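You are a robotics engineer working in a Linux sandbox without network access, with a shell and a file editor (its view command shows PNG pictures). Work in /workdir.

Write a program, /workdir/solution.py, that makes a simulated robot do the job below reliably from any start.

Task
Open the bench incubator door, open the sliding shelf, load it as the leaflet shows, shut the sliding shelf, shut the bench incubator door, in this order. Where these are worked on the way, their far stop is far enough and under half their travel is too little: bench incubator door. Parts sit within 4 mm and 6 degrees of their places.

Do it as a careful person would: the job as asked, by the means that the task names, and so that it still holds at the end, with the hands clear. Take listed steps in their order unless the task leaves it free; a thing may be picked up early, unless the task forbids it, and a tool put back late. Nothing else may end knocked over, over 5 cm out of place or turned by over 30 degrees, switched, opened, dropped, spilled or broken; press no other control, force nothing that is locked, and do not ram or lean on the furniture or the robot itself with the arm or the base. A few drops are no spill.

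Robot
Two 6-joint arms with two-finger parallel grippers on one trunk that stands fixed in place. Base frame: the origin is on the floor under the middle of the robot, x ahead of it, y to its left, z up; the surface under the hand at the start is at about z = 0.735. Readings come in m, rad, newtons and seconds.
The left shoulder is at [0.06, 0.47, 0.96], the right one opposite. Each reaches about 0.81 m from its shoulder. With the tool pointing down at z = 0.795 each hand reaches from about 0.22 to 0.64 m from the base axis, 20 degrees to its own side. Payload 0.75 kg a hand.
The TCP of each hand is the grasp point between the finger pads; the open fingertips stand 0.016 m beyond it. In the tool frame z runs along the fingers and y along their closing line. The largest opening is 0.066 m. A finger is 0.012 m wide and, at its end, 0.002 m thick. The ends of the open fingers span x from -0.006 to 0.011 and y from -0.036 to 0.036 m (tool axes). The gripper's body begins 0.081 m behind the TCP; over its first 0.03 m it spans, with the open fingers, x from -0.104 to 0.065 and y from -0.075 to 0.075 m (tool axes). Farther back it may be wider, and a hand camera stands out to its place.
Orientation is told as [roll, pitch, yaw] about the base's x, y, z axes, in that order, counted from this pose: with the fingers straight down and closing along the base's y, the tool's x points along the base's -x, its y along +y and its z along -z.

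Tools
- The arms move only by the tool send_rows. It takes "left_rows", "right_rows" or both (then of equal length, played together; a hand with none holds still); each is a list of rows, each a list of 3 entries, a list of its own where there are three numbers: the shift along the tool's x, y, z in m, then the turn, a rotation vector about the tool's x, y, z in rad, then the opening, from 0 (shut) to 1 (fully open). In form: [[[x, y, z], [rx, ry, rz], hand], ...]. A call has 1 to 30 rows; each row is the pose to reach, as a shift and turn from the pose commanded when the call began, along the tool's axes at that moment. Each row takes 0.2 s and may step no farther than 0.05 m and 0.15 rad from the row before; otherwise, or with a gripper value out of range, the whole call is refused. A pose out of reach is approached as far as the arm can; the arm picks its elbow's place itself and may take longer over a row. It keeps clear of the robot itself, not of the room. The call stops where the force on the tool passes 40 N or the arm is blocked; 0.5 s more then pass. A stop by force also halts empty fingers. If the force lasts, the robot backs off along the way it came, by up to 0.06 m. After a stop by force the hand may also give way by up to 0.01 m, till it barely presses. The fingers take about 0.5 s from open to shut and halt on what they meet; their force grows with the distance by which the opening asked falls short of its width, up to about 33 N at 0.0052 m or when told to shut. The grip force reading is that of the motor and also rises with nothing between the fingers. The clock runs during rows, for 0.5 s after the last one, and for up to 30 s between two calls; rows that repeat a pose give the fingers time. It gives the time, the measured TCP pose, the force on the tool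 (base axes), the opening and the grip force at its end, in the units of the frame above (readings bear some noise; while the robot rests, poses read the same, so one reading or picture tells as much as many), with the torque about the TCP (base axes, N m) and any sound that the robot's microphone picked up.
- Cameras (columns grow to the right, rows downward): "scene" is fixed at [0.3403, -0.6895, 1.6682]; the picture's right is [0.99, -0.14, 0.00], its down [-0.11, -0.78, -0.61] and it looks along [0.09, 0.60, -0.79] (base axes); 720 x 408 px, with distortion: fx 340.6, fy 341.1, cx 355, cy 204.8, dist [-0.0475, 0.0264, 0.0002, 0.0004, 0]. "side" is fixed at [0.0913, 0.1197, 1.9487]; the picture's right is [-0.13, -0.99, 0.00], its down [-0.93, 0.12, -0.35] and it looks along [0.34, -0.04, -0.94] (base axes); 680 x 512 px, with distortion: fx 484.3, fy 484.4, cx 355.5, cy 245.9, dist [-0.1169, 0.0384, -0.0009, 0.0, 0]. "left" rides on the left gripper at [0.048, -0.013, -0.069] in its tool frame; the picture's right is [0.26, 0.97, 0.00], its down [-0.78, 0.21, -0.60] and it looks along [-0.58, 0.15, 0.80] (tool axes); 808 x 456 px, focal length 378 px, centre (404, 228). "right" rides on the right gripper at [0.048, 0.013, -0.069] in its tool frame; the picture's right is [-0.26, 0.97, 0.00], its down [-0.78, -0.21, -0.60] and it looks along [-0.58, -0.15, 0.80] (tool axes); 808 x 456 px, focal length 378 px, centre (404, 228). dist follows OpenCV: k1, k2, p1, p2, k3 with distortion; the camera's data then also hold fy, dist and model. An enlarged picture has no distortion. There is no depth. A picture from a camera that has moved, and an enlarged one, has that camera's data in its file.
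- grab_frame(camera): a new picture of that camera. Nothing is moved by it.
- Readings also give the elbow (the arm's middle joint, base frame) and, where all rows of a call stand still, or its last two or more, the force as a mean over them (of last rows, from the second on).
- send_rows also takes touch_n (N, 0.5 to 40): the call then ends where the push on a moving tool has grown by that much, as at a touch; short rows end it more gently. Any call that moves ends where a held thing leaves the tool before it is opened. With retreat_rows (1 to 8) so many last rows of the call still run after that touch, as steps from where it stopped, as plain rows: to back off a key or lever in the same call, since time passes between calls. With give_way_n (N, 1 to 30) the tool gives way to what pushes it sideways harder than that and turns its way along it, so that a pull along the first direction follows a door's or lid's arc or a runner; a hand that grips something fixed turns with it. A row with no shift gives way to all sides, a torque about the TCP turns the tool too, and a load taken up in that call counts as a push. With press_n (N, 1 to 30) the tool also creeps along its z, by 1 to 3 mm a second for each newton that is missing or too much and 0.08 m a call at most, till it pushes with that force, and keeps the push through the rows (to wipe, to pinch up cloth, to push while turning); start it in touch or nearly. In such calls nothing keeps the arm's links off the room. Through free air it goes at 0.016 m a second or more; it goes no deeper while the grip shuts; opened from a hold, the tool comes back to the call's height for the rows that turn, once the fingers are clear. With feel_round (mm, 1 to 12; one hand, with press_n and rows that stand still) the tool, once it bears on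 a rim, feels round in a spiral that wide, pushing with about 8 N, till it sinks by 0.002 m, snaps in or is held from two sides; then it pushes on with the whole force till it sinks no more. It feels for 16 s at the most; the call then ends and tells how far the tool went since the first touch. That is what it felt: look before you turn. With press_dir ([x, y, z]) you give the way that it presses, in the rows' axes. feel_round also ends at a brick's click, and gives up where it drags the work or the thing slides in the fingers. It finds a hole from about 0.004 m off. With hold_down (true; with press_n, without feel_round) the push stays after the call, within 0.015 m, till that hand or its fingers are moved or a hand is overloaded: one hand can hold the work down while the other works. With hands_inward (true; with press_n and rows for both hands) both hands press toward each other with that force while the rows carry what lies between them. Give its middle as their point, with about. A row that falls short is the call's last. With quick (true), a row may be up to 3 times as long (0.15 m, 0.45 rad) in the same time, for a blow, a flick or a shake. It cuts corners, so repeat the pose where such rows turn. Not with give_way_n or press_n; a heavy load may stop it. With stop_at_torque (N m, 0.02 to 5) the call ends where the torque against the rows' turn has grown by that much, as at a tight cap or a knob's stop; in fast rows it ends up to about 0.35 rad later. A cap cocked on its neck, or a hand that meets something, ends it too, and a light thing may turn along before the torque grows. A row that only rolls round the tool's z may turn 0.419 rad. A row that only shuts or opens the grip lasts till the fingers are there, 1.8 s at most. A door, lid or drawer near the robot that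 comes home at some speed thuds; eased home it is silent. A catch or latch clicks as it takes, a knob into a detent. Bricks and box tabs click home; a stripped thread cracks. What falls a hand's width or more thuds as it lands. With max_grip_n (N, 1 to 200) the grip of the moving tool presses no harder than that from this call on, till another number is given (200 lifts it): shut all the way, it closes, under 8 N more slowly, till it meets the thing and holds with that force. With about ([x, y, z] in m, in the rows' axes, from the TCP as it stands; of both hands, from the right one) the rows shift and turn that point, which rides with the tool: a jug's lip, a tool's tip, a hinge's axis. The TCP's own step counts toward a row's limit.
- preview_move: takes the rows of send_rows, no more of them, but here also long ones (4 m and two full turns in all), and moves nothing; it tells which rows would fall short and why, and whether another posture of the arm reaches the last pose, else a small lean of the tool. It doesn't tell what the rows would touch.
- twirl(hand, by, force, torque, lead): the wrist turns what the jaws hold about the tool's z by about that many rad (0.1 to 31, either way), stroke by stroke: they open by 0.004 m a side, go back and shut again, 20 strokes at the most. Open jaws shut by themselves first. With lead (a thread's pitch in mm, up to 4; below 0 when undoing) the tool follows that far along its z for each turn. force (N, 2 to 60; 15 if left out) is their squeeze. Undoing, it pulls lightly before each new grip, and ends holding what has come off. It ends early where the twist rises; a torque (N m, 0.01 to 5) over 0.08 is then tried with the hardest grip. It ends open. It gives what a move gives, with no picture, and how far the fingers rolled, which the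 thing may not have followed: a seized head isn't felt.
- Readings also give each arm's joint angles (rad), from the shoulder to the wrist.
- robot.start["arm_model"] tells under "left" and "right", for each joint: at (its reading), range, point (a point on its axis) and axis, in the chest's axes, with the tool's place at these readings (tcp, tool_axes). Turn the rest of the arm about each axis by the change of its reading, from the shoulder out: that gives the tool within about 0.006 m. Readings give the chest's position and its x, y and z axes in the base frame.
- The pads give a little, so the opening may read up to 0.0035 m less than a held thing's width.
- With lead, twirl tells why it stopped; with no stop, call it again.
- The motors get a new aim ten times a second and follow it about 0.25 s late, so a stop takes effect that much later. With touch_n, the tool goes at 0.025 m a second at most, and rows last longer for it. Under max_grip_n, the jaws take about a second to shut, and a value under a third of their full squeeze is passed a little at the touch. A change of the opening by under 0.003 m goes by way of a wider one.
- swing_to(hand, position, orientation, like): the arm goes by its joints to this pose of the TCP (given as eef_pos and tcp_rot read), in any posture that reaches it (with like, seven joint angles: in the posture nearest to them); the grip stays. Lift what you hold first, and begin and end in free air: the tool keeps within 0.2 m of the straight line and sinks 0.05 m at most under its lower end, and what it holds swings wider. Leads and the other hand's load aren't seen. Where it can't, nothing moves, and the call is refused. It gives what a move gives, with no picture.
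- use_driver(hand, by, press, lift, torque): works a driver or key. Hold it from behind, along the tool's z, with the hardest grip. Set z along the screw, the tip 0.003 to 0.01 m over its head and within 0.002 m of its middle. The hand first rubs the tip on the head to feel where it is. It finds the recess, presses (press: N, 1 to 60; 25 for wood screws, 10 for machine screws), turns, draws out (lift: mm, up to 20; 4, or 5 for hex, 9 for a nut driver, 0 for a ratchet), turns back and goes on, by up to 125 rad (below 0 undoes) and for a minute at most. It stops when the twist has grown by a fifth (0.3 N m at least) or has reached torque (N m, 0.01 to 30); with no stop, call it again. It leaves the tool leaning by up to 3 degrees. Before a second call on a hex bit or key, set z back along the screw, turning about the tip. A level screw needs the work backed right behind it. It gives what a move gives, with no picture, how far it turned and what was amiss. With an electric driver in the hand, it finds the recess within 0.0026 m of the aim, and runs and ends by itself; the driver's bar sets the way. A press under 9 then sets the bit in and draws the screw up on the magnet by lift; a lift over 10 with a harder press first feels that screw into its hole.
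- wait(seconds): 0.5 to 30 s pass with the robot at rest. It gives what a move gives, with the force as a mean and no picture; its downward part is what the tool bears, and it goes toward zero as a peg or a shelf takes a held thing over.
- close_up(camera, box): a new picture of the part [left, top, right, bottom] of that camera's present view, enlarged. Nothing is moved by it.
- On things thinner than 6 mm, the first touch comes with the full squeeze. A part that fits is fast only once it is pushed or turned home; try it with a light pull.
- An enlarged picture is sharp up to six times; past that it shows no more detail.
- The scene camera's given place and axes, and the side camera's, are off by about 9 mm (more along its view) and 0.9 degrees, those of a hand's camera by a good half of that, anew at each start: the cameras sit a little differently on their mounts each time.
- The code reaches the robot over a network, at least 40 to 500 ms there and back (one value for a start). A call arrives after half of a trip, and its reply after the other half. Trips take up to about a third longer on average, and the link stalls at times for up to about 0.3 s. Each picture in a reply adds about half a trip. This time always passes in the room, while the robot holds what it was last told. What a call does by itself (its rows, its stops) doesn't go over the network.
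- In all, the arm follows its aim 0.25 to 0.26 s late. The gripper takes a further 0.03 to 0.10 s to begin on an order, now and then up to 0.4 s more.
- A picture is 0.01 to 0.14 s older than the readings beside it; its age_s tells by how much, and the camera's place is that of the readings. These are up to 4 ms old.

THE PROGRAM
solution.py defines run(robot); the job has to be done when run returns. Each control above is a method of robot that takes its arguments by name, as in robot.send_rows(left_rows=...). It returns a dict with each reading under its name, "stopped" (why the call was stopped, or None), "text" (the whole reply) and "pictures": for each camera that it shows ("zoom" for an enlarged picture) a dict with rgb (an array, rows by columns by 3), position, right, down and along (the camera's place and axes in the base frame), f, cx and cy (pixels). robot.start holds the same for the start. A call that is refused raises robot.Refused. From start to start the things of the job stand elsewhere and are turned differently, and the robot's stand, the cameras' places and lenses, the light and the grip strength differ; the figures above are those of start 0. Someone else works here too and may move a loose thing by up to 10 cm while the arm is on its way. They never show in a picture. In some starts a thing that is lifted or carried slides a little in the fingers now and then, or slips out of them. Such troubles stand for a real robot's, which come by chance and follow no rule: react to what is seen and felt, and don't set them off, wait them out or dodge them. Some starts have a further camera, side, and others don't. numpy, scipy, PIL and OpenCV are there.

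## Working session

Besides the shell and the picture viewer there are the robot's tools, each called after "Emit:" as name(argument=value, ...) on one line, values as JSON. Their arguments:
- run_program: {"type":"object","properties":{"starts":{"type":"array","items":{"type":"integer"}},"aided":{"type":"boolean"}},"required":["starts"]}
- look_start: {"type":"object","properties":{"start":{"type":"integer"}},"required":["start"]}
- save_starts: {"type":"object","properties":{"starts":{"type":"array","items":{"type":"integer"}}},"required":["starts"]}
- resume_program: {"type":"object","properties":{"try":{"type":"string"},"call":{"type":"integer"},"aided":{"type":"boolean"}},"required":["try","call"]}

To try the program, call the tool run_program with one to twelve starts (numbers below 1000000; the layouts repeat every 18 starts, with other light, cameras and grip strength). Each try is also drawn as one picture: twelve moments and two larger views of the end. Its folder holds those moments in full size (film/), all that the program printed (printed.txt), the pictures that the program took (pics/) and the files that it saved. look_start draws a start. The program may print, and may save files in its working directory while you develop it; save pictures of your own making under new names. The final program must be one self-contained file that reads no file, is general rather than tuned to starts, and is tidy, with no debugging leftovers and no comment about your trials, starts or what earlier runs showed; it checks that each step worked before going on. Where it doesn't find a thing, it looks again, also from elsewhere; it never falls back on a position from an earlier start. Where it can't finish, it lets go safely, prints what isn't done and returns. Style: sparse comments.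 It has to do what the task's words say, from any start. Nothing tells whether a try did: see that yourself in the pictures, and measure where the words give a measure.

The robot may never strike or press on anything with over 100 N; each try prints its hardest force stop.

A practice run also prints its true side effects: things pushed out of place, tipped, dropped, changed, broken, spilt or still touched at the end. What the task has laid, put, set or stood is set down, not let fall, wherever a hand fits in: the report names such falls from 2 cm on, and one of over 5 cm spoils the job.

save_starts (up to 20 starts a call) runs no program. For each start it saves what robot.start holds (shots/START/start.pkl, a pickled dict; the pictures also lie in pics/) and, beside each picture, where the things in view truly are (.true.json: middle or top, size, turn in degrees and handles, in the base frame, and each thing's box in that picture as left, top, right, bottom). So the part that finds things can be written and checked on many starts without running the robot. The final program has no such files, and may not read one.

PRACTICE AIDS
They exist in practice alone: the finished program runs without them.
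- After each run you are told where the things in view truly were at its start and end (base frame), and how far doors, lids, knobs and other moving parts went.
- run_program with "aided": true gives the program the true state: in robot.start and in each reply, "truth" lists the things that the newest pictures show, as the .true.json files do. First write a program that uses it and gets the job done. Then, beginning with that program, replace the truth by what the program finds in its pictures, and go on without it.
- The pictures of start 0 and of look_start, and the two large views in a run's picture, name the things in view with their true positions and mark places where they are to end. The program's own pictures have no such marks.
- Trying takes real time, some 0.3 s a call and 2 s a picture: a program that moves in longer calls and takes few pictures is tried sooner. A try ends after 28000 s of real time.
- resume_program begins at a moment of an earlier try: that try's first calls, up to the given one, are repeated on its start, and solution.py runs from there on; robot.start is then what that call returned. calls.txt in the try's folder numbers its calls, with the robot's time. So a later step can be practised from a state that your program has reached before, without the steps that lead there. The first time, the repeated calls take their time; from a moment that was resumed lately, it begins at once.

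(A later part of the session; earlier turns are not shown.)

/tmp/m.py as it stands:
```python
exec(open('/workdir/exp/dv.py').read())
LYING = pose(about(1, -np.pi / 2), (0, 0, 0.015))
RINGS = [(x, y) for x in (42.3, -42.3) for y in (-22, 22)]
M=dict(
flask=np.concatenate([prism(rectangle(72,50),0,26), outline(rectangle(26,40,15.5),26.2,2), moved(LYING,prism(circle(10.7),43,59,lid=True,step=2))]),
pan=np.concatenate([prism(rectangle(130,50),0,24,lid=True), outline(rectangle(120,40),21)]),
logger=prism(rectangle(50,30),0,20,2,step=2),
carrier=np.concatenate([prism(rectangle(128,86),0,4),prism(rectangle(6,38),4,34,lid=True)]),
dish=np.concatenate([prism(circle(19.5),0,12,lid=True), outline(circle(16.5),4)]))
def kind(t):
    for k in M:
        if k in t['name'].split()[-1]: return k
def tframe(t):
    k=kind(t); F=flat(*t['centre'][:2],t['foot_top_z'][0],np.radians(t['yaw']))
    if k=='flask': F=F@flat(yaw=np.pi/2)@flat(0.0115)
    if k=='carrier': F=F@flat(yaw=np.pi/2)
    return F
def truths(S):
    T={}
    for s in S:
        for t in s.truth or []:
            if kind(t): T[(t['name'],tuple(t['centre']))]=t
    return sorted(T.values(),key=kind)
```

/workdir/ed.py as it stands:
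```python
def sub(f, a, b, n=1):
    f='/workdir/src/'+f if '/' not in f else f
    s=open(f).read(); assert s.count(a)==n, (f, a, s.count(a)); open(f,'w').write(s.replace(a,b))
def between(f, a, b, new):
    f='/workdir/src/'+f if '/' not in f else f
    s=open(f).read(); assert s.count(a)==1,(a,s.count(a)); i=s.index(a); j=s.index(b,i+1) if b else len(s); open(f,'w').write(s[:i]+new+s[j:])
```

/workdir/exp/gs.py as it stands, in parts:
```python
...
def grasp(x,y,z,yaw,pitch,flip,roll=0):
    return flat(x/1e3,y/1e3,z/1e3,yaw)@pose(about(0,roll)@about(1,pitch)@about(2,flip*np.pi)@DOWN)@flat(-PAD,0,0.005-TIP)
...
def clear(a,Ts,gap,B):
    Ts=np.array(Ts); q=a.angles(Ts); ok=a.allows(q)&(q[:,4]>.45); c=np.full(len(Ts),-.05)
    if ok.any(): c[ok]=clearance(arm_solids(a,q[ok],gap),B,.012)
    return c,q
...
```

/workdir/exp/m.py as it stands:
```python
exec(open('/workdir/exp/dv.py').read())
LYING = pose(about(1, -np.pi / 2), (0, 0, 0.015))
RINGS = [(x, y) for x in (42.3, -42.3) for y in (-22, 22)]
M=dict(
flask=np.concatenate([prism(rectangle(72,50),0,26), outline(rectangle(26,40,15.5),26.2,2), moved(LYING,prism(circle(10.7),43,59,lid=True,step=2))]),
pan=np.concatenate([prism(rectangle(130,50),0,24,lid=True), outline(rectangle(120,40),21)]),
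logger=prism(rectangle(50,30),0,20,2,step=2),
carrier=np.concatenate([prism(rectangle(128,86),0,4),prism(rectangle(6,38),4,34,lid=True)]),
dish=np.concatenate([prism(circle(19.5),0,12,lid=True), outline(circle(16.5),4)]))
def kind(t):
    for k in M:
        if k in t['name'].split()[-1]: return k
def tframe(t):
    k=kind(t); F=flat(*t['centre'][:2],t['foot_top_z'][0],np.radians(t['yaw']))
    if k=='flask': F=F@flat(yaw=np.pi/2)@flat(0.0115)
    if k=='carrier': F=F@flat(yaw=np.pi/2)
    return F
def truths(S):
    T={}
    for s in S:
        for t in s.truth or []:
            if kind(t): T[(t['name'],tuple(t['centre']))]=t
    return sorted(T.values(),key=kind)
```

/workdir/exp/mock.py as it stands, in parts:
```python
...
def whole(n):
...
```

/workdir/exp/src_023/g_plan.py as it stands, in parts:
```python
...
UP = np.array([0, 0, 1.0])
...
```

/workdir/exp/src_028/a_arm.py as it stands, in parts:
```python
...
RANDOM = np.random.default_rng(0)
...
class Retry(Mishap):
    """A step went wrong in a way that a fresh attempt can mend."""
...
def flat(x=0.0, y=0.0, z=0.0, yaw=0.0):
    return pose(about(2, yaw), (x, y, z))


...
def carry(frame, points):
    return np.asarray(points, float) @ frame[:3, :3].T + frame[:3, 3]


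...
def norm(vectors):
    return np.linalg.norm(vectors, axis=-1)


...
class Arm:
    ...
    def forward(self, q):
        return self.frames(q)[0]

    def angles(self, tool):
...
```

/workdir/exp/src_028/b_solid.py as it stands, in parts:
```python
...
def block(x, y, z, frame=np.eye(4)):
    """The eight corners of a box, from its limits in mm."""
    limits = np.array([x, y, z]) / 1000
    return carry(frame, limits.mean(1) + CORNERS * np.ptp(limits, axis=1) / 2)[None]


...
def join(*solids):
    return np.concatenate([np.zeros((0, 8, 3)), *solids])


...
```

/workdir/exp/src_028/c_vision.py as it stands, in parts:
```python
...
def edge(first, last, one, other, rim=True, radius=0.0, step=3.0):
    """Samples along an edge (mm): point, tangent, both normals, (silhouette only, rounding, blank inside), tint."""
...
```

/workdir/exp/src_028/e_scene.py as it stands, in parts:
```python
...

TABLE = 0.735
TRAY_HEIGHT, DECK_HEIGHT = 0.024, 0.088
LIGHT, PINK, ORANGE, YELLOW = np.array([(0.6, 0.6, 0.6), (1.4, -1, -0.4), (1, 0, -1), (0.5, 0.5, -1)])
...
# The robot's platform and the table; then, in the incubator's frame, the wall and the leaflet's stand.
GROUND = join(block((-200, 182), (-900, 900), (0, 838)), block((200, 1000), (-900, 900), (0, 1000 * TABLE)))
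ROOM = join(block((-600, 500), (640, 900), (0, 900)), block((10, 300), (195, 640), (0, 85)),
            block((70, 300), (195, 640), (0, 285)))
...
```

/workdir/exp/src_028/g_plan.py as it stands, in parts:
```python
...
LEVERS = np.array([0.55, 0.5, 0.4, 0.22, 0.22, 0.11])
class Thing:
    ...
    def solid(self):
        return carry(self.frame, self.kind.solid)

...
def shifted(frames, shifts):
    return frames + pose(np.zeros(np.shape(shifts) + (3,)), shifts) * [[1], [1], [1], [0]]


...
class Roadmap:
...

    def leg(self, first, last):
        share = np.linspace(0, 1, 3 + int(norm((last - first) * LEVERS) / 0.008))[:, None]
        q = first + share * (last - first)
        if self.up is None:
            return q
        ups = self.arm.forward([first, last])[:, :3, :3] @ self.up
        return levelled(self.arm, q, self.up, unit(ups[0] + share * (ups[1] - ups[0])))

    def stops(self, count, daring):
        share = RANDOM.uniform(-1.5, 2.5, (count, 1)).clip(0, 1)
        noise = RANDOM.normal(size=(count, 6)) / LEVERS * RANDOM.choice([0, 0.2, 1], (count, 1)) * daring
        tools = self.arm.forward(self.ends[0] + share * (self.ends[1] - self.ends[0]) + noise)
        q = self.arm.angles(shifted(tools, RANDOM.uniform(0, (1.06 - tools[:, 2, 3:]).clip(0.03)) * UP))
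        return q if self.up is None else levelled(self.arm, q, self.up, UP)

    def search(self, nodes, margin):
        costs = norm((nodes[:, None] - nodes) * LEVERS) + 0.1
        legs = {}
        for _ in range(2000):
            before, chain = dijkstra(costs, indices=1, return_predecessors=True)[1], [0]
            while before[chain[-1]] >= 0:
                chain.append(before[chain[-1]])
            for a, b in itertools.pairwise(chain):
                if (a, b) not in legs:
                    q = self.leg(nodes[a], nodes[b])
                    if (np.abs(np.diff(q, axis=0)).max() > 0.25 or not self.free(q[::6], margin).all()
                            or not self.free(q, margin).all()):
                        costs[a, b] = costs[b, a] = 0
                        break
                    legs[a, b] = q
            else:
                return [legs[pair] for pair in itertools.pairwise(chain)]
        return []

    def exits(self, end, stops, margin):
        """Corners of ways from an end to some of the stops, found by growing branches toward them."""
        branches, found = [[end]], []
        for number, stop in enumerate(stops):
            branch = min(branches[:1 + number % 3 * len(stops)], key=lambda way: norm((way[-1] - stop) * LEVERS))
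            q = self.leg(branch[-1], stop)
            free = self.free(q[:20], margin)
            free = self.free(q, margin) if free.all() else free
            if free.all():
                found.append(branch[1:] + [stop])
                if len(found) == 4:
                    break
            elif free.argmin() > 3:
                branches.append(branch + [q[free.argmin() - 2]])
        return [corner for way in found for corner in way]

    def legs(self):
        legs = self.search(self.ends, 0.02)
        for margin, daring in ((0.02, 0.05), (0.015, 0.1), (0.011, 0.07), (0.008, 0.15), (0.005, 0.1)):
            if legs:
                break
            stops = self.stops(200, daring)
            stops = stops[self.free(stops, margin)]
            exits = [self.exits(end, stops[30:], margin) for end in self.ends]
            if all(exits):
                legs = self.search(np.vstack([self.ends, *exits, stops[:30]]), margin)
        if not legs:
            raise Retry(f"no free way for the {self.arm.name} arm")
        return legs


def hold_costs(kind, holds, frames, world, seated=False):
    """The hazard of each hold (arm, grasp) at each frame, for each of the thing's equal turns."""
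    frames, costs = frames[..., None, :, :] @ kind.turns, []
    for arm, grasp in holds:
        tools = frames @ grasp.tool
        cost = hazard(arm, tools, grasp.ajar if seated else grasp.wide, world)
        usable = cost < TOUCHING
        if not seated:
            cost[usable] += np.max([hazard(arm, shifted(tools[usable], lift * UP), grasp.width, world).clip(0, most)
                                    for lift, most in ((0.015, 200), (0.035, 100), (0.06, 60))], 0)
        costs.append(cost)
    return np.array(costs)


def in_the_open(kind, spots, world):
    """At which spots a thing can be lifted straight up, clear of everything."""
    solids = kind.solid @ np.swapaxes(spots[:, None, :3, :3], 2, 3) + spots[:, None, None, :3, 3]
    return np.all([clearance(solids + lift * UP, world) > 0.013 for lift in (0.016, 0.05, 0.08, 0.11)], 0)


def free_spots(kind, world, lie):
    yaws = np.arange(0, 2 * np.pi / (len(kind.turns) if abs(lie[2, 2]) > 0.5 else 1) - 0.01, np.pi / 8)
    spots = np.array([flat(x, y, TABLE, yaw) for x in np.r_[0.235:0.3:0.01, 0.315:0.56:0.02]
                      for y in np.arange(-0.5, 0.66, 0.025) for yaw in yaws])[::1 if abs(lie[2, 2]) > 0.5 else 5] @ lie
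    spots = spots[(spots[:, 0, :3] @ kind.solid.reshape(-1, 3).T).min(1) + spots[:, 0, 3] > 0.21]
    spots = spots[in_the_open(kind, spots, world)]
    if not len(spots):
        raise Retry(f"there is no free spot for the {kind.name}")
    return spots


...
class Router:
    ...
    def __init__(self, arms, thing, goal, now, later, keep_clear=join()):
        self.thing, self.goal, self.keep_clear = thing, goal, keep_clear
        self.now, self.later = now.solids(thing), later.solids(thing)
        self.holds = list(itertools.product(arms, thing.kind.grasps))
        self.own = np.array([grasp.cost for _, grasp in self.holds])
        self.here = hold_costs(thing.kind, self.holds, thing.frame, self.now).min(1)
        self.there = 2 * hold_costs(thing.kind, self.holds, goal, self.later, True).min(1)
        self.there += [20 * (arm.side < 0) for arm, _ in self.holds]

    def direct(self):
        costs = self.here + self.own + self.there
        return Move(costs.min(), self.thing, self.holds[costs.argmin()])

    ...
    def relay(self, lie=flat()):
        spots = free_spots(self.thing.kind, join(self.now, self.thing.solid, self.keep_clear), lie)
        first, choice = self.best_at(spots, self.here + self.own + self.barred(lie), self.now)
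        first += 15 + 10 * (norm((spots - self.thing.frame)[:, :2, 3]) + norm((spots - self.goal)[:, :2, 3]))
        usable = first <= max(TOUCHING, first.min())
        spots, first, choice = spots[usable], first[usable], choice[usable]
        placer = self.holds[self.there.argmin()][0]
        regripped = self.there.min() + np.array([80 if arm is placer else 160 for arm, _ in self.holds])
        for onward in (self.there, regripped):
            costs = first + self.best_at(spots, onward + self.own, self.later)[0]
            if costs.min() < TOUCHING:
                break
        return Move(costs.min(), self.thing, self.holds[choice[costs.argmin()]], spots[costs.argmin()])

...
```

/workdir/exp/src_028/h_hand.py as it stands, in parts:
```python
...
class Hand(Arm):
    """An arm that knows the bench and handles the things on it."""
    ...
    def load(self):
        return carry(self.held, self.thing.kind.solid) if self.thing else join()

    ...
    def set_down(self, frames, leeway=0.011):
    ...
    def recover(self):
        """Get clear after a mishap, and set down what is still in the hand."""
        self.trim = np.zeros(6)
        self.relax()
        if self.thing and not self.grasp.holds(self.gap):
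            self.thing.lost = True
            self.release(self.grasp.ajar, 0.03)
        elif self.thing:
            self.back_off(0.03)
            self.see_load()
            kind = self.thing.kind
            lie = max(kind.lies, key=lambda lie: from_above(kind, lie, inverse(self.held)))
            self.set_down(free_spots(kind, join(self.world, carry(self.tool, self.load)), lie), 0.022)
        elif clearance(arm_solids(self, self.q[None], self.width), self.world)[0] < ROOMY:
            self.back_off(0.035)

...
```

View /workdir/v/a.png

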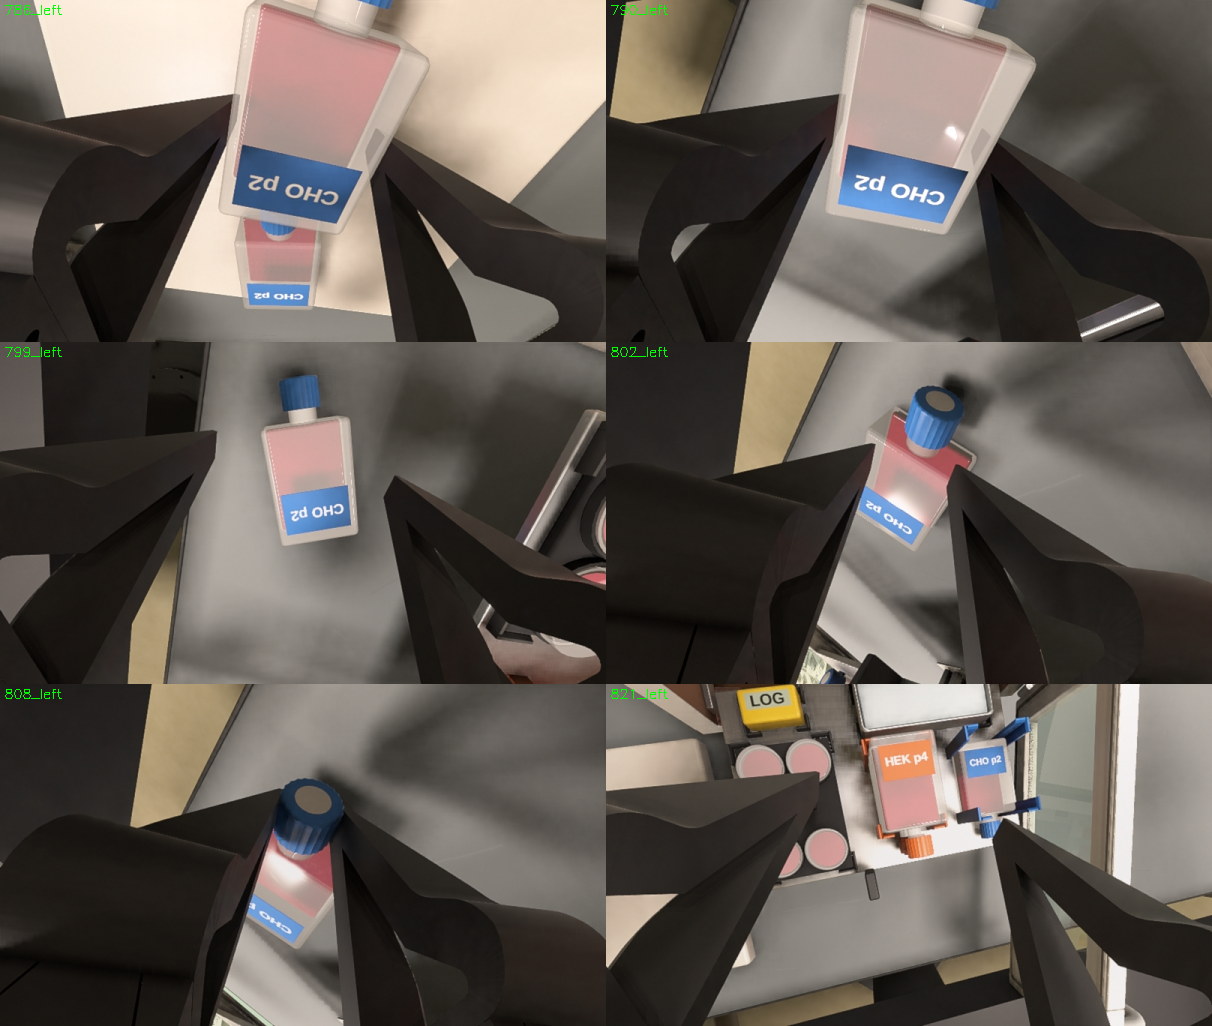

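```bash
cd /workdir && cat exp/sl.py; cat exp/dv.py | head -40; OMP_NUM_THREADS=1 python3 exp/sl.py '02[346]*' 2>&1 | cut -c1-220
```

```text
# sl.py glob: slip-outs
import sys,glob,pickle,re,numpy as np
np.set_printoptions(precision=0,suppress=True,linewidth=200)
for d in sorted(glob.glob('runs/'+sys.argv[1])):
    if not glob.glob(d+'/log.pkl'): continue
    st,L=pickle.load(open(d+'/log.pkl','rb')); lines=open(d+'/dbg.txt').readlines(); n=0
    for k,l in enumerate(lines):
        m=re.match(r'\[(\d+)\]\s+MOVE (.*) (left|right) \d+ (\(.*?\))',l)
        if m: kind,arm,args=m[2],m[3],m[4]
        m=re.match(r'\[(\d+)\]\s+gripped',l)
        if m: g=L[int(m[1])-1]['read']; n+=1
        m=re.match(r'\[(\d+)\] REPLY.*left the tool',l)
        if m:
            r=L[int(m[1])-1]['read']; sk=[x for x in lines[k:] if 'SEEK' in x and 'tilt' in x][:1]
            print(d[5:],m[1],'pick',n,kind,arm,args,'dt',round(r['time_s']-g['time_s'],1),'from',np.array(g[arm+'_eef_pos'])*1e3,'by',(np.array(r[arm+'_eef_pos'])-g[arm+'_eef_pos'])*1e3,'thud' in l,re.findall(r'tilt\d+',sk[0])[:1] if sk else '')
import sys,glob,pickle,os,time,json
sys.path.insert(0,'/workdir/exp')
from base import loadrun
for f in sorted(glob.glob('/workdir/src/[a-y]_*.py')): exec(compile(open(f).read(),f,'exec'))
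np.set_printoptions(precision=2,suppress=True,linewidth=190)
def dbg(*a): print(*a)
def off(*a): return ''
class FR:
    def __init__(s,st): s.start=st
def mkarms(st):
    link=Link(FR(st)); return link,[Arm(link,h) for h in ('left','right')]
def start(s=4): return pickle.load(open(f'/workdir/shots/{s}/start.pkl','rb'))
def load(d,cal=None):
    d=glob.glob(f'/workdir/runs/{d}')[0]; st,L=loadrun(d)
    if 'arm_model' not in st or 'left' not in st['pictures'] or 'right' not in st['pictures']: st=start(4)
    link,A=mkarms(st); f=cal or d+'/cal.pkl'
    if os.path.exists(f):
        c=pickle.load(open(f,'rb'))
        for a in A: a.offsets,a.mount,a.given_mount=c[a.name]
    S=[]
    for n,e in enumerate(L):
        for c,p in e['reply']['pictures'].items():
            if e['args']['camera'] not in ('left','right'): continue
            link.readings=e['read']; s=Shot(A[e['args']['camera']=='right'],p); s.truth=e['reply'].get('truth'); s.call=n+1; s.file=p['file']; S.append(s)
    return A,S
def cat(ims,ax=1):
    m=max(i.shape[1-ax] for i in ims)
    return np.concatenate([np.pad(i,((0,(m-i.shape[0])*ax),(0,(m-i.shape[1])*(1-ax)),(0,0))) for i in ims],ax)
def grid(ims,n): return cat([cat(ims[i:i+n]) for i in range(0,len(ims),n)],0)
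def save(im,n='a'): cv2.imwrite(f'/workdir/v/{n}.png',im[...,::-1])
def ortho(p,F,ax,val,a,b,res,g=0.01,gam=1):
    o=[[1,2],[0,2],[1,0]][ax]
    A=np.arange(a[0],a[1],res*np.sign(a[1]-a[0])); B=np.arange(b[0],b[1],res*np.sign(b[1]-b[0]))
    X=np.zeros((len(B),len(A),3)); X[...,ax]=val; X[...,o[0]]=A[None]; X[...,o[1]]=B[:,None]
    u=p.project(carry(F,X)).astype(np.float32); im=cv2.remap((255*(p.rgb/255.)**gam).astype(np.uint8),u[...,0],u[...,1],cv2.INTER_CUBIC); G=im.copy()
    for V,k in ((A,0),(B,1)):
        for t in np.arange(np.ceil(V.min()/g),V.max()/g)*g:
            i=int(np.abs(V-t).argmin())
            if k: G[i]=(0,255,0); cv2.putText(im,f'{t*1e3:.0f}',(0,i-1),0,.35,(0,255,255))
            else: G[:,i]=(0,255,0); cv2.putText(im,f'{t*1e3:.0f}',(i+1,9),0,.35,(0,255,255))
023_start1 314 pick 7 carrier right (6, 0, 20, -0.25, 0, 1.6, 0.0) dt 8.6 from [ 274. -305.  764.] by [ 15.  11. 232.] True ['tilt0']
023_start5 426 pick 10 dish left (38.5, 0, 10, 0.15, 0, 0.0, 0.0) dt 71.2 from [248.  22. 755.] by [ 89. 113. 222.] True ['tilt0']
024_start1 337 pick 8 carrier left (6, 0, 20, 0, 0, 1.6, 0.0) dt 7.8 from [257.  27. 767.] by [  9.  12. 168.] False ['tilt0']
024_start12 187 pick 3 pan right (50, 0, 12, 0, 0, 0.0, 0.0) dt 7.2 from [ 444. -307.  757.] by [ 14.   7. 203.] False ['tilt0']
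024_start13 110 pick 2 carrier left (6, 0, 20, 0, 0, 1.6, 0.0) dt 2.4 from [264. 115. 766.] by [ 1. -0. 26.] False ['tilt0']
024_start14 231 pick 5 pan left (2.4, 64, 24, 0.52, 1, 1.6, 0.0) dt 11.7 from [429. 166. 857.] by [23. 12. 21.] False ['tilt9']
024_start14 287 pick 6 pan left (2.4, 64, 24, 0.52, 1, 1.6, 0.0) dt 52.0 from [443. 179. 860.] by [  67. -158.   15.] False ['tilt10']
024_start14 439 pick 10 carrier right (6, 0, 20, 0, 0, 1.6, 0.0) dt 8.1 from [ 456. -321.  766.] by [ -2.  15. 216.] True ['tilt0']
024_start2 612 pick 13 dish left (38.5, 0, 10, 0.15, 0, 0.0, 0.0) dt 9.1 from [270. 144. 752.] by [142. -37. 166.] True ['tilt180']
024_start6 213 pick 3 carrier left (6, 0, 20, -0.5, 0, 1.6, 0.0) dt 82.5 from [458.  61. 766.] by [-37. 514.  35.] False ['tilt0']
024_start6 446 pick 10 logger left (50, 0, 15, 0.25, 0, 1.6, 0.0) dt 2.3 from [267. -19. 764.] by [ 1. -2. 27.] False ['tilt0']
024_start8 317 pick 5 pan right (50, 0, 12, 0, 0, 0.0, 0.0) dt 93.9 from [ 424. -275.  770.] by [-30.  96. 233.] True 
026_start20 116 pick 2 carrier left (6, 0, 20, 0.5, 0, 1.6, 0.0) dt 4.6 from [288. -86. 761.] by [-1. -2. 48.] False ['tilt0']
026_start20 257 pick 6 pan left (2.4, 64, 24, 0.52, 1, 1.6, 0.0) dt 10.4 from [430. 145. 861.] by [ 56. -29.  21.] False ['tilt0']
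026_start35 605 pick 17 dish left (38.5, 0, 10, 0.0, 0, 0.0, 0.0) dt 9.4 from [261.  17. 754.] by [ 86. 120. 152.] True ['tilt180']
```

```bash
cd /workdir && cat > exp/mr.py <<'E'
# mr.py tag N.. : mock with carried paths recorded
import sys
tag=sys.argv.pop(1); __name__='x'
exec(open('/workdir/exp/mock.py').read())
REC=[]
_p=Hand.play
def play(s,path,**k):
    if s.thing:
        c=s.thing.kind.solid[0].mean(0); F=s.forward(np.array(path))@s.held
        REC[-1]['p'].append(F[:,:3,:3]@c+F[:,:3,3])
    _p(s,path)
Hand.play=play
_say=say
def say(m): _say(m); REC.append(dict(kind=m.thing.kind.name,arm=m.arm.name,args=m.grasp.args,cost=m.cost,relay=m.spot is not None,door=m.arm.bench.angle,out=m.arm.bench.out,p=[]))
for n in sys.argv[1:]:
    REC.clear(); whole(int(n)); pickle.dump(REC,open(f'/workdir/exp/rec/{tag}_{n}.pkl','wb'))
E
cat > exp/mv.py <<'E'
import sys,glob,pickle,numpy as np,cv2,collections
from scipy.stats import norm as N
im=np.full((1000,1400,3),255,np.uint8); R=collections.defaultdict(list); fs=sorted(glob.glob(f'/workdir/exp/rec/{sys.argv[1]}_*.pkl'))
col={'pan':(0,0,0),'carrier':(128,128,128),'logger':(0,190,190),'dish':(200,0,255),'orange flask':(0,128,255),'blue flask':(255,0,0)}
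for f in fs:
    for r in pickle.load(open(f,'rb')):
        if not r['p']: continue
        p=np.concatenate(r['p']); d=np.linalg.norm(np.diff(p,axis=0),axis=1); s=np.r_[0,np.cumsum(d)]
        q=np.stack([np.interp(np.linspace(0,s[-1],60),s,c) for c in p.T],1)
        h=(q[:,2]-.745).clip(0); fl=N.sf((q[:,0]-.2)/(.008+.2*h)).mean()
        R[r['kind'],r['arm'],r['relay'],r['door']>.5].append((fl,h.mean(),h.max(),q[:,0].min(),s[-1]))
        cv2.polylines(im,[np.c_[700-p[:,1]*1000,650-p[:,0]*1000].astype(np.int32)],False,col[r['kind']],1,cv2.LINE_AA)
        cv2.polylines(im,[np.c_[700-p[:,1]*1000,1720-p[:,2]*1000].astype(np.int32)],False,col[r['kind']],1,cv2.LINE_AA)
im[450]=0; im[985]=0; cv2.imwrite('/workdir/v/a.png',im)
for k,v in sorted(R.items()):
    v=np.array(v); print(k[0],k[1],'relay' if k[2] else 'seat','open' if k[3] else 'shut',f'n/run {len(v)/len(fs):.1f} floor {v[:,0].sum()/len(fs):.2f} hmean {v[:,1].mean()*1e3:.0f} hmax {v[:,2].mean()*1e3:.0f} xmin {v[:,3].mean()*1e3:.0f} len {v[:,4].mean()*1e3:.0f}')
v=np.concatenate(list(R.values())); print('per run: carries',len(v)/len(fs),'floor',v[:,0].sum()/len(fs),'height',v[:,1].sum()/len(fs))
E
mkdir -p exp/rec; export OMP_NUM_THREADS=1; (python3 exp/mr.py a 0 2 4 8 > /tmp/a1 2>&1 &  python3 exp/mr.py a 1 3 12 13 > /tmp/a2 2>&1; wait); cat /tmp/a1 /tmp/a2; python3 exp/mv.py a
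```

```text
0 ok {'rows': 5919, 'pics': 158, 'moves': 21, 'worst': np.float64(95.64715397541373), 'margin': 0.015} 83
2 ok {'rows': 6092, 'pics': 168, 'moves': 22, 'worst': np.float64(138.06040002397046), 'margin': 0.015} 95
4 ok {'rows': 6174, 'pics': 166, 'moves': 23, 'worst': np.float64(95.62962254704567), 'margin': 0.015} 102
8 ok {'rows': 6021, 'pics': 162, 'moves': 22, 'worst': np.float64(80.44158241023024), 'margin': 0.011} 83
1 ok {'rows': 5958, 'pics': 158, 'moves': 21, 'worst': np.float64(95.7105295401355), 'margin': 0.008} 94
3 ok {'rows': 6464, 'pics': 170, 'moves': 24, 'worst': np.float64(192.36433274157503), 'margin': 0.015} 108
12 ok {'rows': 6187, 'pics': 168, 'moves': 22, 'worst': np.float64(138.20738830708467), 'margin': 0.015} 92
13 ok {'rows': 6096, 'pics': 162, 'moves': 22, 'worst': np.float64(213.49885647672644), 'margin': 0.011} 87
blue flask left seat open n/run 3.0 floor 0.02 hmean 184 hmax 256 xmin 326 len 720
blue flask left relay open n/run 0.9 floor 0.01 hmean 100 hmax 165 xmin 253 len 485
carrier left seat open n/run 1.0 floor 0.01 hmean 161 hmax 222 xmin 326 len 704
carrier left relay shut n/run 0.6 floor 0.00 hmean 156 hmax 262 xmin 319 len 1051
carrier right relay open n/run 0.4 floor 0.06 hmean 181 hmax 297 xmin 174 len 918
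dish left seat open n/run 3.8 floor 0.03 hmean 131 hmax 203 xmin 268 len 505
dish left relay shut n/run 1.0 floor 0.00 hmean 153 hmax 247 xmin 307 len 940
dish right seat open n/run 0.2 floor 0.00 hmean 174 hmax 237 xmin 341 len 822
dish right relay shut n/run 0.2 floor 0.00 hmean 24 hmax 41 xmin 272 len 133
dish right relay open n/run 2.8 floor 0.06 hmean 159 hmax 256 xmin 246 len 824
logger left seat open n/run 1.0 floor 0.17 hmean 133 hmax 179 xmin 190 len 783
logger right relay open n/run 1.1 floor 0.02 hmean 155 hmax 234 xmin 288 len 802
orange flask left seat open n/run 3.0 floor 0.00 hmean 156 hmax 217 xmin 355 len 532
pan left seat open n/run 1.0 floor 0.00 hmean 108 hmax 109 xmin 422 len 247
pan left relay shut n/run 0.4 floor 0.00 hmean 171 hmax 244 xmin 367 len 921
pan left relay open n/run 1.0 floor 0.01 hmean 142 hmax 202 xmin 308 len 539
pan right relay shut n/run 0.1 floor 0.00 hmean 32 hmax 47 xmin 275 len 161
pan right relay open n/run 0.6 floor 0.01 hmean 178 hmax 272 xmin 259 len 869
per run: carries 22.125 floor 0.39899406705597795 height 3.302275362055659
```

View /workdir/v/a.png

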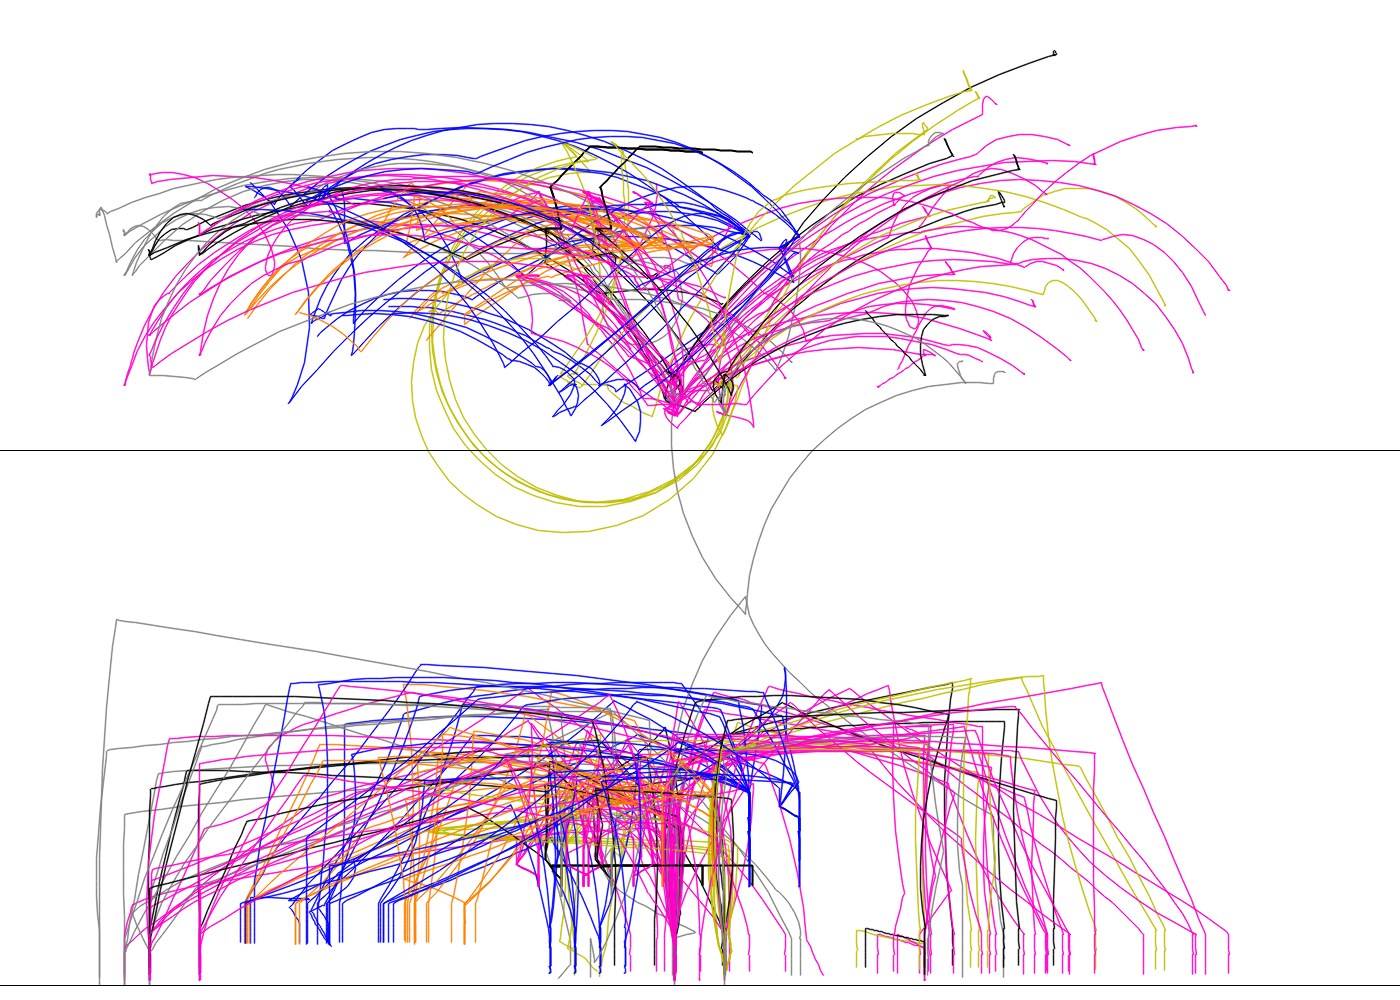

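```bash
cd /workdir && python3 - <<'E'
import glob,pickle,numpy as np
for f in sorted(glob.glob('exp/rec/a_*.pkl')):
    for r in pickle.load(open(f,'rb')):
        p=np.concatenate(r['p'])
        if (r['kind']=='logger' and r['arm']=='left') or p[:,0].min()<.225 or (r['kind']=='blue flask' and r['relay']): print(f[8:12],r['kind'],r['arm'],r['args'],round(r['cost']),(p[0]*1e3).round(),(p[-1]*1e3).round(),round(p[:,0].min()*1e3))
E
```

```text
a_0. logger left (50, 0, 15, 0.75, 0, 1.6, 0.0) 60 [264. -26. 749.] [508. 139. 832.] 143
a_1. logger left (50, 0, 15, 0.75, 0, 1.6, 0.0) 60 [264. -26. 749.] [508. 139. 832.] 148
a_1. carrier right (6, 0, 20, -0.25, 0, 1.6, 0.0) 24 [ 278. -304.  742.] [255.  25. 737.] 35
a_12 logger left (50, 0, 15, -0.75, 0, 1.6, 0.0) 37 [265. 125. 749.] [508.  89. 832.] 265
a_12 dish left (38.5, 0, 11, -0.45, 0, 0.0, 0.0) 44 [235. -25. 749.] [458.  67. 834.] 223
a_12 blue flask left (50, 0, 20, 0.0, 0, 0.0, 0.0) 65 [343. 311. 777.] [265. 100. 748.] 265
a_13 logger right (50, 0, 15, 0.25, 0, 1.6, 0.0) 88 [ 515. -225.  753.] [265. -25. 745.] 214
a_13 logger left (50, 0, 15, 0.75, 0, 1.6, 0.0) 60 [264. -26. 749.] [508. 139. 832.] 148
a_13 dish right (38.5, 0, 10, -0.15, 0, 0.0, 0.0) 48 [ 290. -370.  745.] [245.  25. 741.] 222
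a_2. logger left (50, 0, 15, -0.75, 0, 1.6, 0.0) 41 [265. 103. 748.] [508.  89. 832.] 265
a_2. blue flask left (50, 0, 20, 0.0, 0, 0.0, 0.0) 66 [350. 316. 777.] [265. 100. 748.] 265
a_3. logger left (50, 0, 15, 0.75, 0, 1.6, 0.0) 60 [264. -26. 749.] [508. 139. 832.] 117
a_3. blue flask left (50, 0, 20, 0.0, 0, 0.0, 0.0) 58 [334. 358. 777.] [265. 150. 748.] 265
a_3. blue flask left (50, 0, 20, 0.0, 0, 0.0, 0.0) 52 [441. 459. 777.] [265. 125. 748.] 265
a_4. logger left (50, 0, 15, 0.75, 0, 1.6, 0.0) 60 [264. -26. 749.] [508. 139. 832.] 147
a_4. blue flask left (50, 0, 20, 0.0, 0, 0.0, 0.0) 58 [335. 370. 777.] [265. 150. 748.] 265
a_4. blue flask left (50, 0, 20, 0.0, 0, 0.0, 0.0) 52 [439. 370. 777.] [265. 125. 748.] 234
a_8. logger left (50, 0, 15, -0.75, 0, 1.6, 0.0) 34 [315. -25. 753.] [508.  89. 832.] 288
a_8. blue flask left (50, 0, 20, 0.0, 0, 0.0, 0.0) 69 [336. 307. 777.] [265.  75. 748.] 208
a_8. blue flask left (21, -51, 15, -0.35, 0, 0.0, -0.45) 47 [265.  75. 753.] [414. -99. 860.] 224
```

```bash
cd /workdir && python3 - <<'E'
from ed import *
sub('e_scene.py',"TABLE = 0.735\n","TABLE, TABLE_EDGE = 0.735, 0.2\n")
sub('e_scene.py',"""GROUND = join(block((-200, 182), (-900, 900), (0, 838)), block((200, 1000), (-900, 900), (0, 1000 * TABLE)))""",
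"""GROUND = join(block((-200, 182), (-900, 900), (0, 838)),
              block((1000 * TABLE_EDGE, 1000), (-900, 900), (0, 1000 * TABLE)))""")
sub('g_plan.py','''    def leg(self, first, last):''','''    def peril(self, q):
        """How badly the load would fare if it slipped out: high up, or near the table's edge."""
        if self.up is None:
            return np.zeros(len(q))
        x, _, z, _ = (self.arm.forward(q) @ np.r_[self.load[0].mean(0), 1]).T
        height = np.abs(z - TABLE)
        return 20 * np.abs(height - 0.08) + 20 * (1 + np.tanh((TABLE_EDGE - x) / (0.012 + 0.25 * height)))

    def leg(self, first, last):''')
sub('g_plan.py','''        q = self.arm.angles(shifted(tools, RANDOM.uniform(0, (1.06 - tools[:, 2, 3:]).clip(0.03)) * UP))
''','''        scope = ([0.42, 0, 1.06] - tools[:, :3, 3]).clip(0.03)
        q = self.arm.angles(shifted(tools, RANDOM.uniform([-1.5, 0, 0], [1, 0, 1], (count, 3)).clip(0) * scope))
''')
between('g_plan.py','''        costs = norm((nodes[:, None] - nodes) * LEVERS) + 0.1''','''    def exits''','''        lengths, perils = norm((nodes[:, None] - nodes) * LEVERS) + 0.07, 1 + self.peril(nodes)
        costs, legs = lengths * (perils[:, None] + perils) / 2, {}
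        for _ in range(2000):
            before, chain = dijkstra(costs, indices=1, return_predecessors=True)[1], [0]
            while before[chain[-1]] >= 0:
                chain.append(before[chain[-1]])
            untried = [pair for pair in itertools.pairwise(chain) if pair not in legs]
            if not untried:
                return [legs[pair] for pair in itertools.pairwise(chain)]
            a, b = untried[0]
            q = legs[a, b] = self.leg(nodes[a], nodes[b])
            free = (np.abs(np.diff(q, axis=0)).max() < 0.25 and self.free(q[::6], margin).all()
                    and self.free(q, margin).all())
            costs[a, b] = costs[b, a] = free * lengths[a, b] * (1 + self.peril(q).mean())
        return []

''')
between('g_plan.py','''        legs = self.search(self.ends, 0.02)''','''

def hold_costs''','''        direct = self.search(self.ends, 0.02)
        if direct and self.peril(direct[0]).mean() < self.peril(self.ends).max() + 0.3:
            return direct
        for margin, daring in ((0.02, 0.05), (0.015, 0.1), (0.011, 0.07), (0.008, 0.15), (0.005, 0.1)):
            stops = self.stops(240, daring)
            stops = stops[self.free(stops, margin)]
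            exits = [self.exits(end, stops[::-1], margin) for end in self.ends]
            nodes = np.vstack([self.ends, *itertools.chain(*exits), stops[:30 if self.up is None else 80]])
            legs = self.search(nodes, margin) if all(exits) else direct
            if legs:
                return legs
        raise Retry(f"no free way for the {self.arm.name} arm")
''')
between('g_plan.py','def free_spots(','    if not len(spots):','''def free_spots(kind, world, lie, tray):
    yaws = np.arange(0, 2 * np.pi / (len(kind.turns) if abs(lie[2, 2]) > 0.5 else 1) - 0.01, np.pi / 8)
    spots = np.array([flat(x, y, TABLE, yaw) for x in np.r_[0.235:0.3:0.01, 0.315:0.56:0.02]
                      for y in np.arange(-0.5, 0.66, 0.025) for yaw in yaws])[::1 if abs(lie[2, 2]) > 0.5 else 5] @ lie
    corners = spots[:, :2, :3] @ kind.solid.reshape(-1, 3).T + spots[:, :2, 3:]
    low, high = corners.min(2), corners.max(2)
    spots[((low > tray[0, 0, :2] + 0.02) & (high < tray[0, -1, :2] - 0.02)).all(1), 2, 3] += kind.raised
    spots = spots[low[:, 0] > TABLE_EDGE + 0.01]
    spots = spots[in_the_open(kind, spots, world)]
''')
sub('g_plan.py',"self.thing.solid, self.keep_clear), lie)","self.thing.solid, self.keep_clear), lie, self.tray)")
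sub('g_plan.py',"        self.thing, self.goal, self.keep_clear = thing, goal, keep_clear\n","        self.thing, self.goal, self.keep_clear, self.tray = thing, goal, keep_clear, now.tray\n")
sub('g_plan.py',"""        usable = first <= max(""","""        first += 100 * (TABLE_EDGE + 0.12 - spots[:, 0, 3]).clip(0)
        usable = first <= max(""")
sub('h_hand.py',"""            self.set_down(free_spots(kind, join(self.world, carry(self.tool, self.load)), lie), 0.022)""",
"""            self.set_down(free_spots(kind, join(self.world, carry(self.tool, self.load)), lie, self.bench.tray), 0.022)""")
E
export OMP_NUM_THREADS=1; (python3 exp/mr.py b 0 2 4 8 > /tmp/a1 2>&1 &  python3 exp/mr.py b 1 3 12 13 > /tmp/a2 2>&1; wait); cat /tmp/a1 /tmp/a2; python3 exp/mv.py b
```

```text
0 ok {'rows': 6110, 'pics': 158, 'moves': 21, 'worst': np.float64(95.64715397541373), 'margin': 0.015} 103
2 ok {'rows': 6337, 'pics': 168, 'moves': 22, 'worst': np.float64(138.06040002397046), 'margin': 0.015} 101
4 ok {'rows': 6254, 'pics': 166, 'moves': 23, 'worst': np.float64(95.62962254704567), 'margin': 0.02} 123
8 ok {'rows': 6340, 'pics': 162, 'moves': 22, 'worst': np.float64(80.44158241023051), 'margin': 0.011} 109
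1 ok {'rows': 6128, 'pics': 158, 'moves': 21, 'worst': np.float64(95.7105295401355), 'margin': 0.011} 123
3 ok {'rows': 6364, 'pics': 170, 'moves': 24, 'worst': np.float64(192.92672929514126), 'margin': 0.011} 134
12 ok {'rows': 6265, 'pics': 164, 'moves': 21, 'worst': np.float64(138.45243024874088), 'margin': 0.015} 103
13 ok {'rows': 6302, 'pics': 166, 'moves': 23, 'worst': np.float64(213.49885647672644), 'margin': 0.015} 122
blue flask left seat open n/run 3.0 floor 0.00 hmean 179 hmax 244 xmin 366 len 719
blue flask left relay open n/run 0.9 floor 0.00 hmean 61 hmax 78 xmin 355 len 179
carrier left seat open n/run 1.0 floor 0.00 hmean 153 hmax 227 xmin 324 len 673
carrier left relay shut n/run 0.6 floor 0.00 hmean 135 hmax 227 xmin 333 len 962
carrier right relay open n/run 0.4 floor 0.01 hmean 157 hmax 252 xmin 249 len 869
dish left seat open n/run 3.8 floor 0.00 hmean 123 hmax 179 xmin 299 len 488
dish left relay shut n/run 1.0 floor 0.00 hmean 139 hmax 224 xmin 324 len 931
dish right seat open n/run 0.2 floor 0.00 hmean 181 hmax 266 xmin 361 len 747
dish right relay shut n/run 0.2 floor 0.00 hmean 25 hmax 41 xmin 272 len 148
dish right relay open n/run 2.8 floor 0.00 hmean 144 hmax 258 xmin 273 len 792
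logger left seat open n/run 1.0 floor 0.01 hmean 129 hmax 184 xmin 259 len 780
logger right relay open n/run 1.1 floor 0.01 hmean 147 hmax 244 xmin 297 len 789
orange flask left seat open n/run 3.0 floor 0.00 hmean 140 hmax 188 xmin 352 len 484
pan left seat open n/run 1.0 floor 0.00 hmean 108 hmax 109 xmin 422 len 247
pan left relay shut n/run 0.4 floor 0.00 hmean 171 hmax 252 xmin 353 len 931
pan left relay open n/run 1.0 floor 0.00 hmean 135 hmax 187 xmin 302 len 531
pan right relay shut n/run 0.1 floor 0.00 hmean 54 hmax 83 xmin 339 len 341
pan right relay open n/run 0.6 floor 0.00 hmean 165 hmax 259 xmin 269 len 789
per run: carries 22.125 floor 0.04035287183432456 height 3.0672384758384856
```

View /workdir/v/a.png

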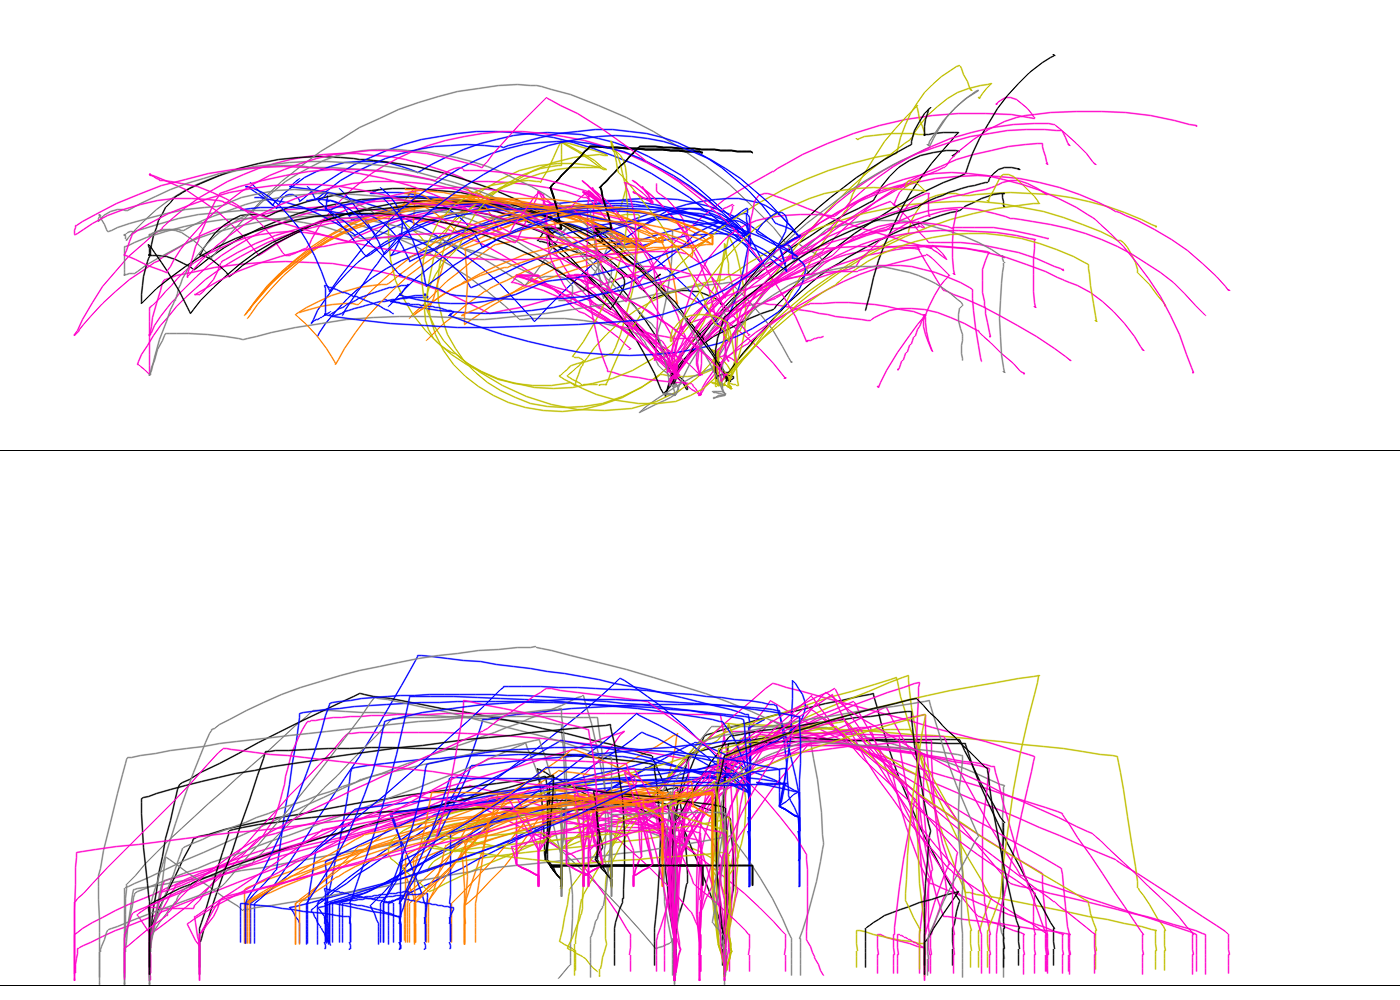

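```bash
cd /workdir && python3 - <<'E'
from ed import *
between('g_plan.py','''        scope = ([0.42''','''        return q if self.up''','''        inward = (RANDOM.uniform(0.08, 0.22, count) + TABLE_EDGE - tools[:, 0, 3]) * RANDOM.integers(2, size=count)
        upward = RANDOM.uniform(0, (1.06 - tools[:, 2, 3]).clip(0.03)) * RANDOM.choice([0.4, 1], count)
        q = self.arm.angles(shifted(tools, np.c_[inward, np.zeros(count), upward]))
''')
sub('g_plan.py',"share = RANDOM.uniform(-1.5, 2.5, (count, 1)).clip(0, 1)","share = RANDOM.uniform(-0.7, 1.7, (count, 1)).clip(0, 1)")
sub('g_plan.py',"self.stops(240, daring)","self.stops(300, daring)")
sub('g_plan.py',"else 80]","else 100]")
E
export OMP_NUM_THREADS=1; (python3 exp/mr.py c 0 2 4 8 > /tmp/a1 2>&1 &  python3 exp/mr.py c 1 3 12 13 > /tmp/a2 2>&1; wait); cat /tmp/a1 /tmp/a2; python3 exp/mv.py c
```

```text
Still running in the background as job /tmp/bash_jobs.1000/0c9c1ccd8a6f (pid 11357).
```

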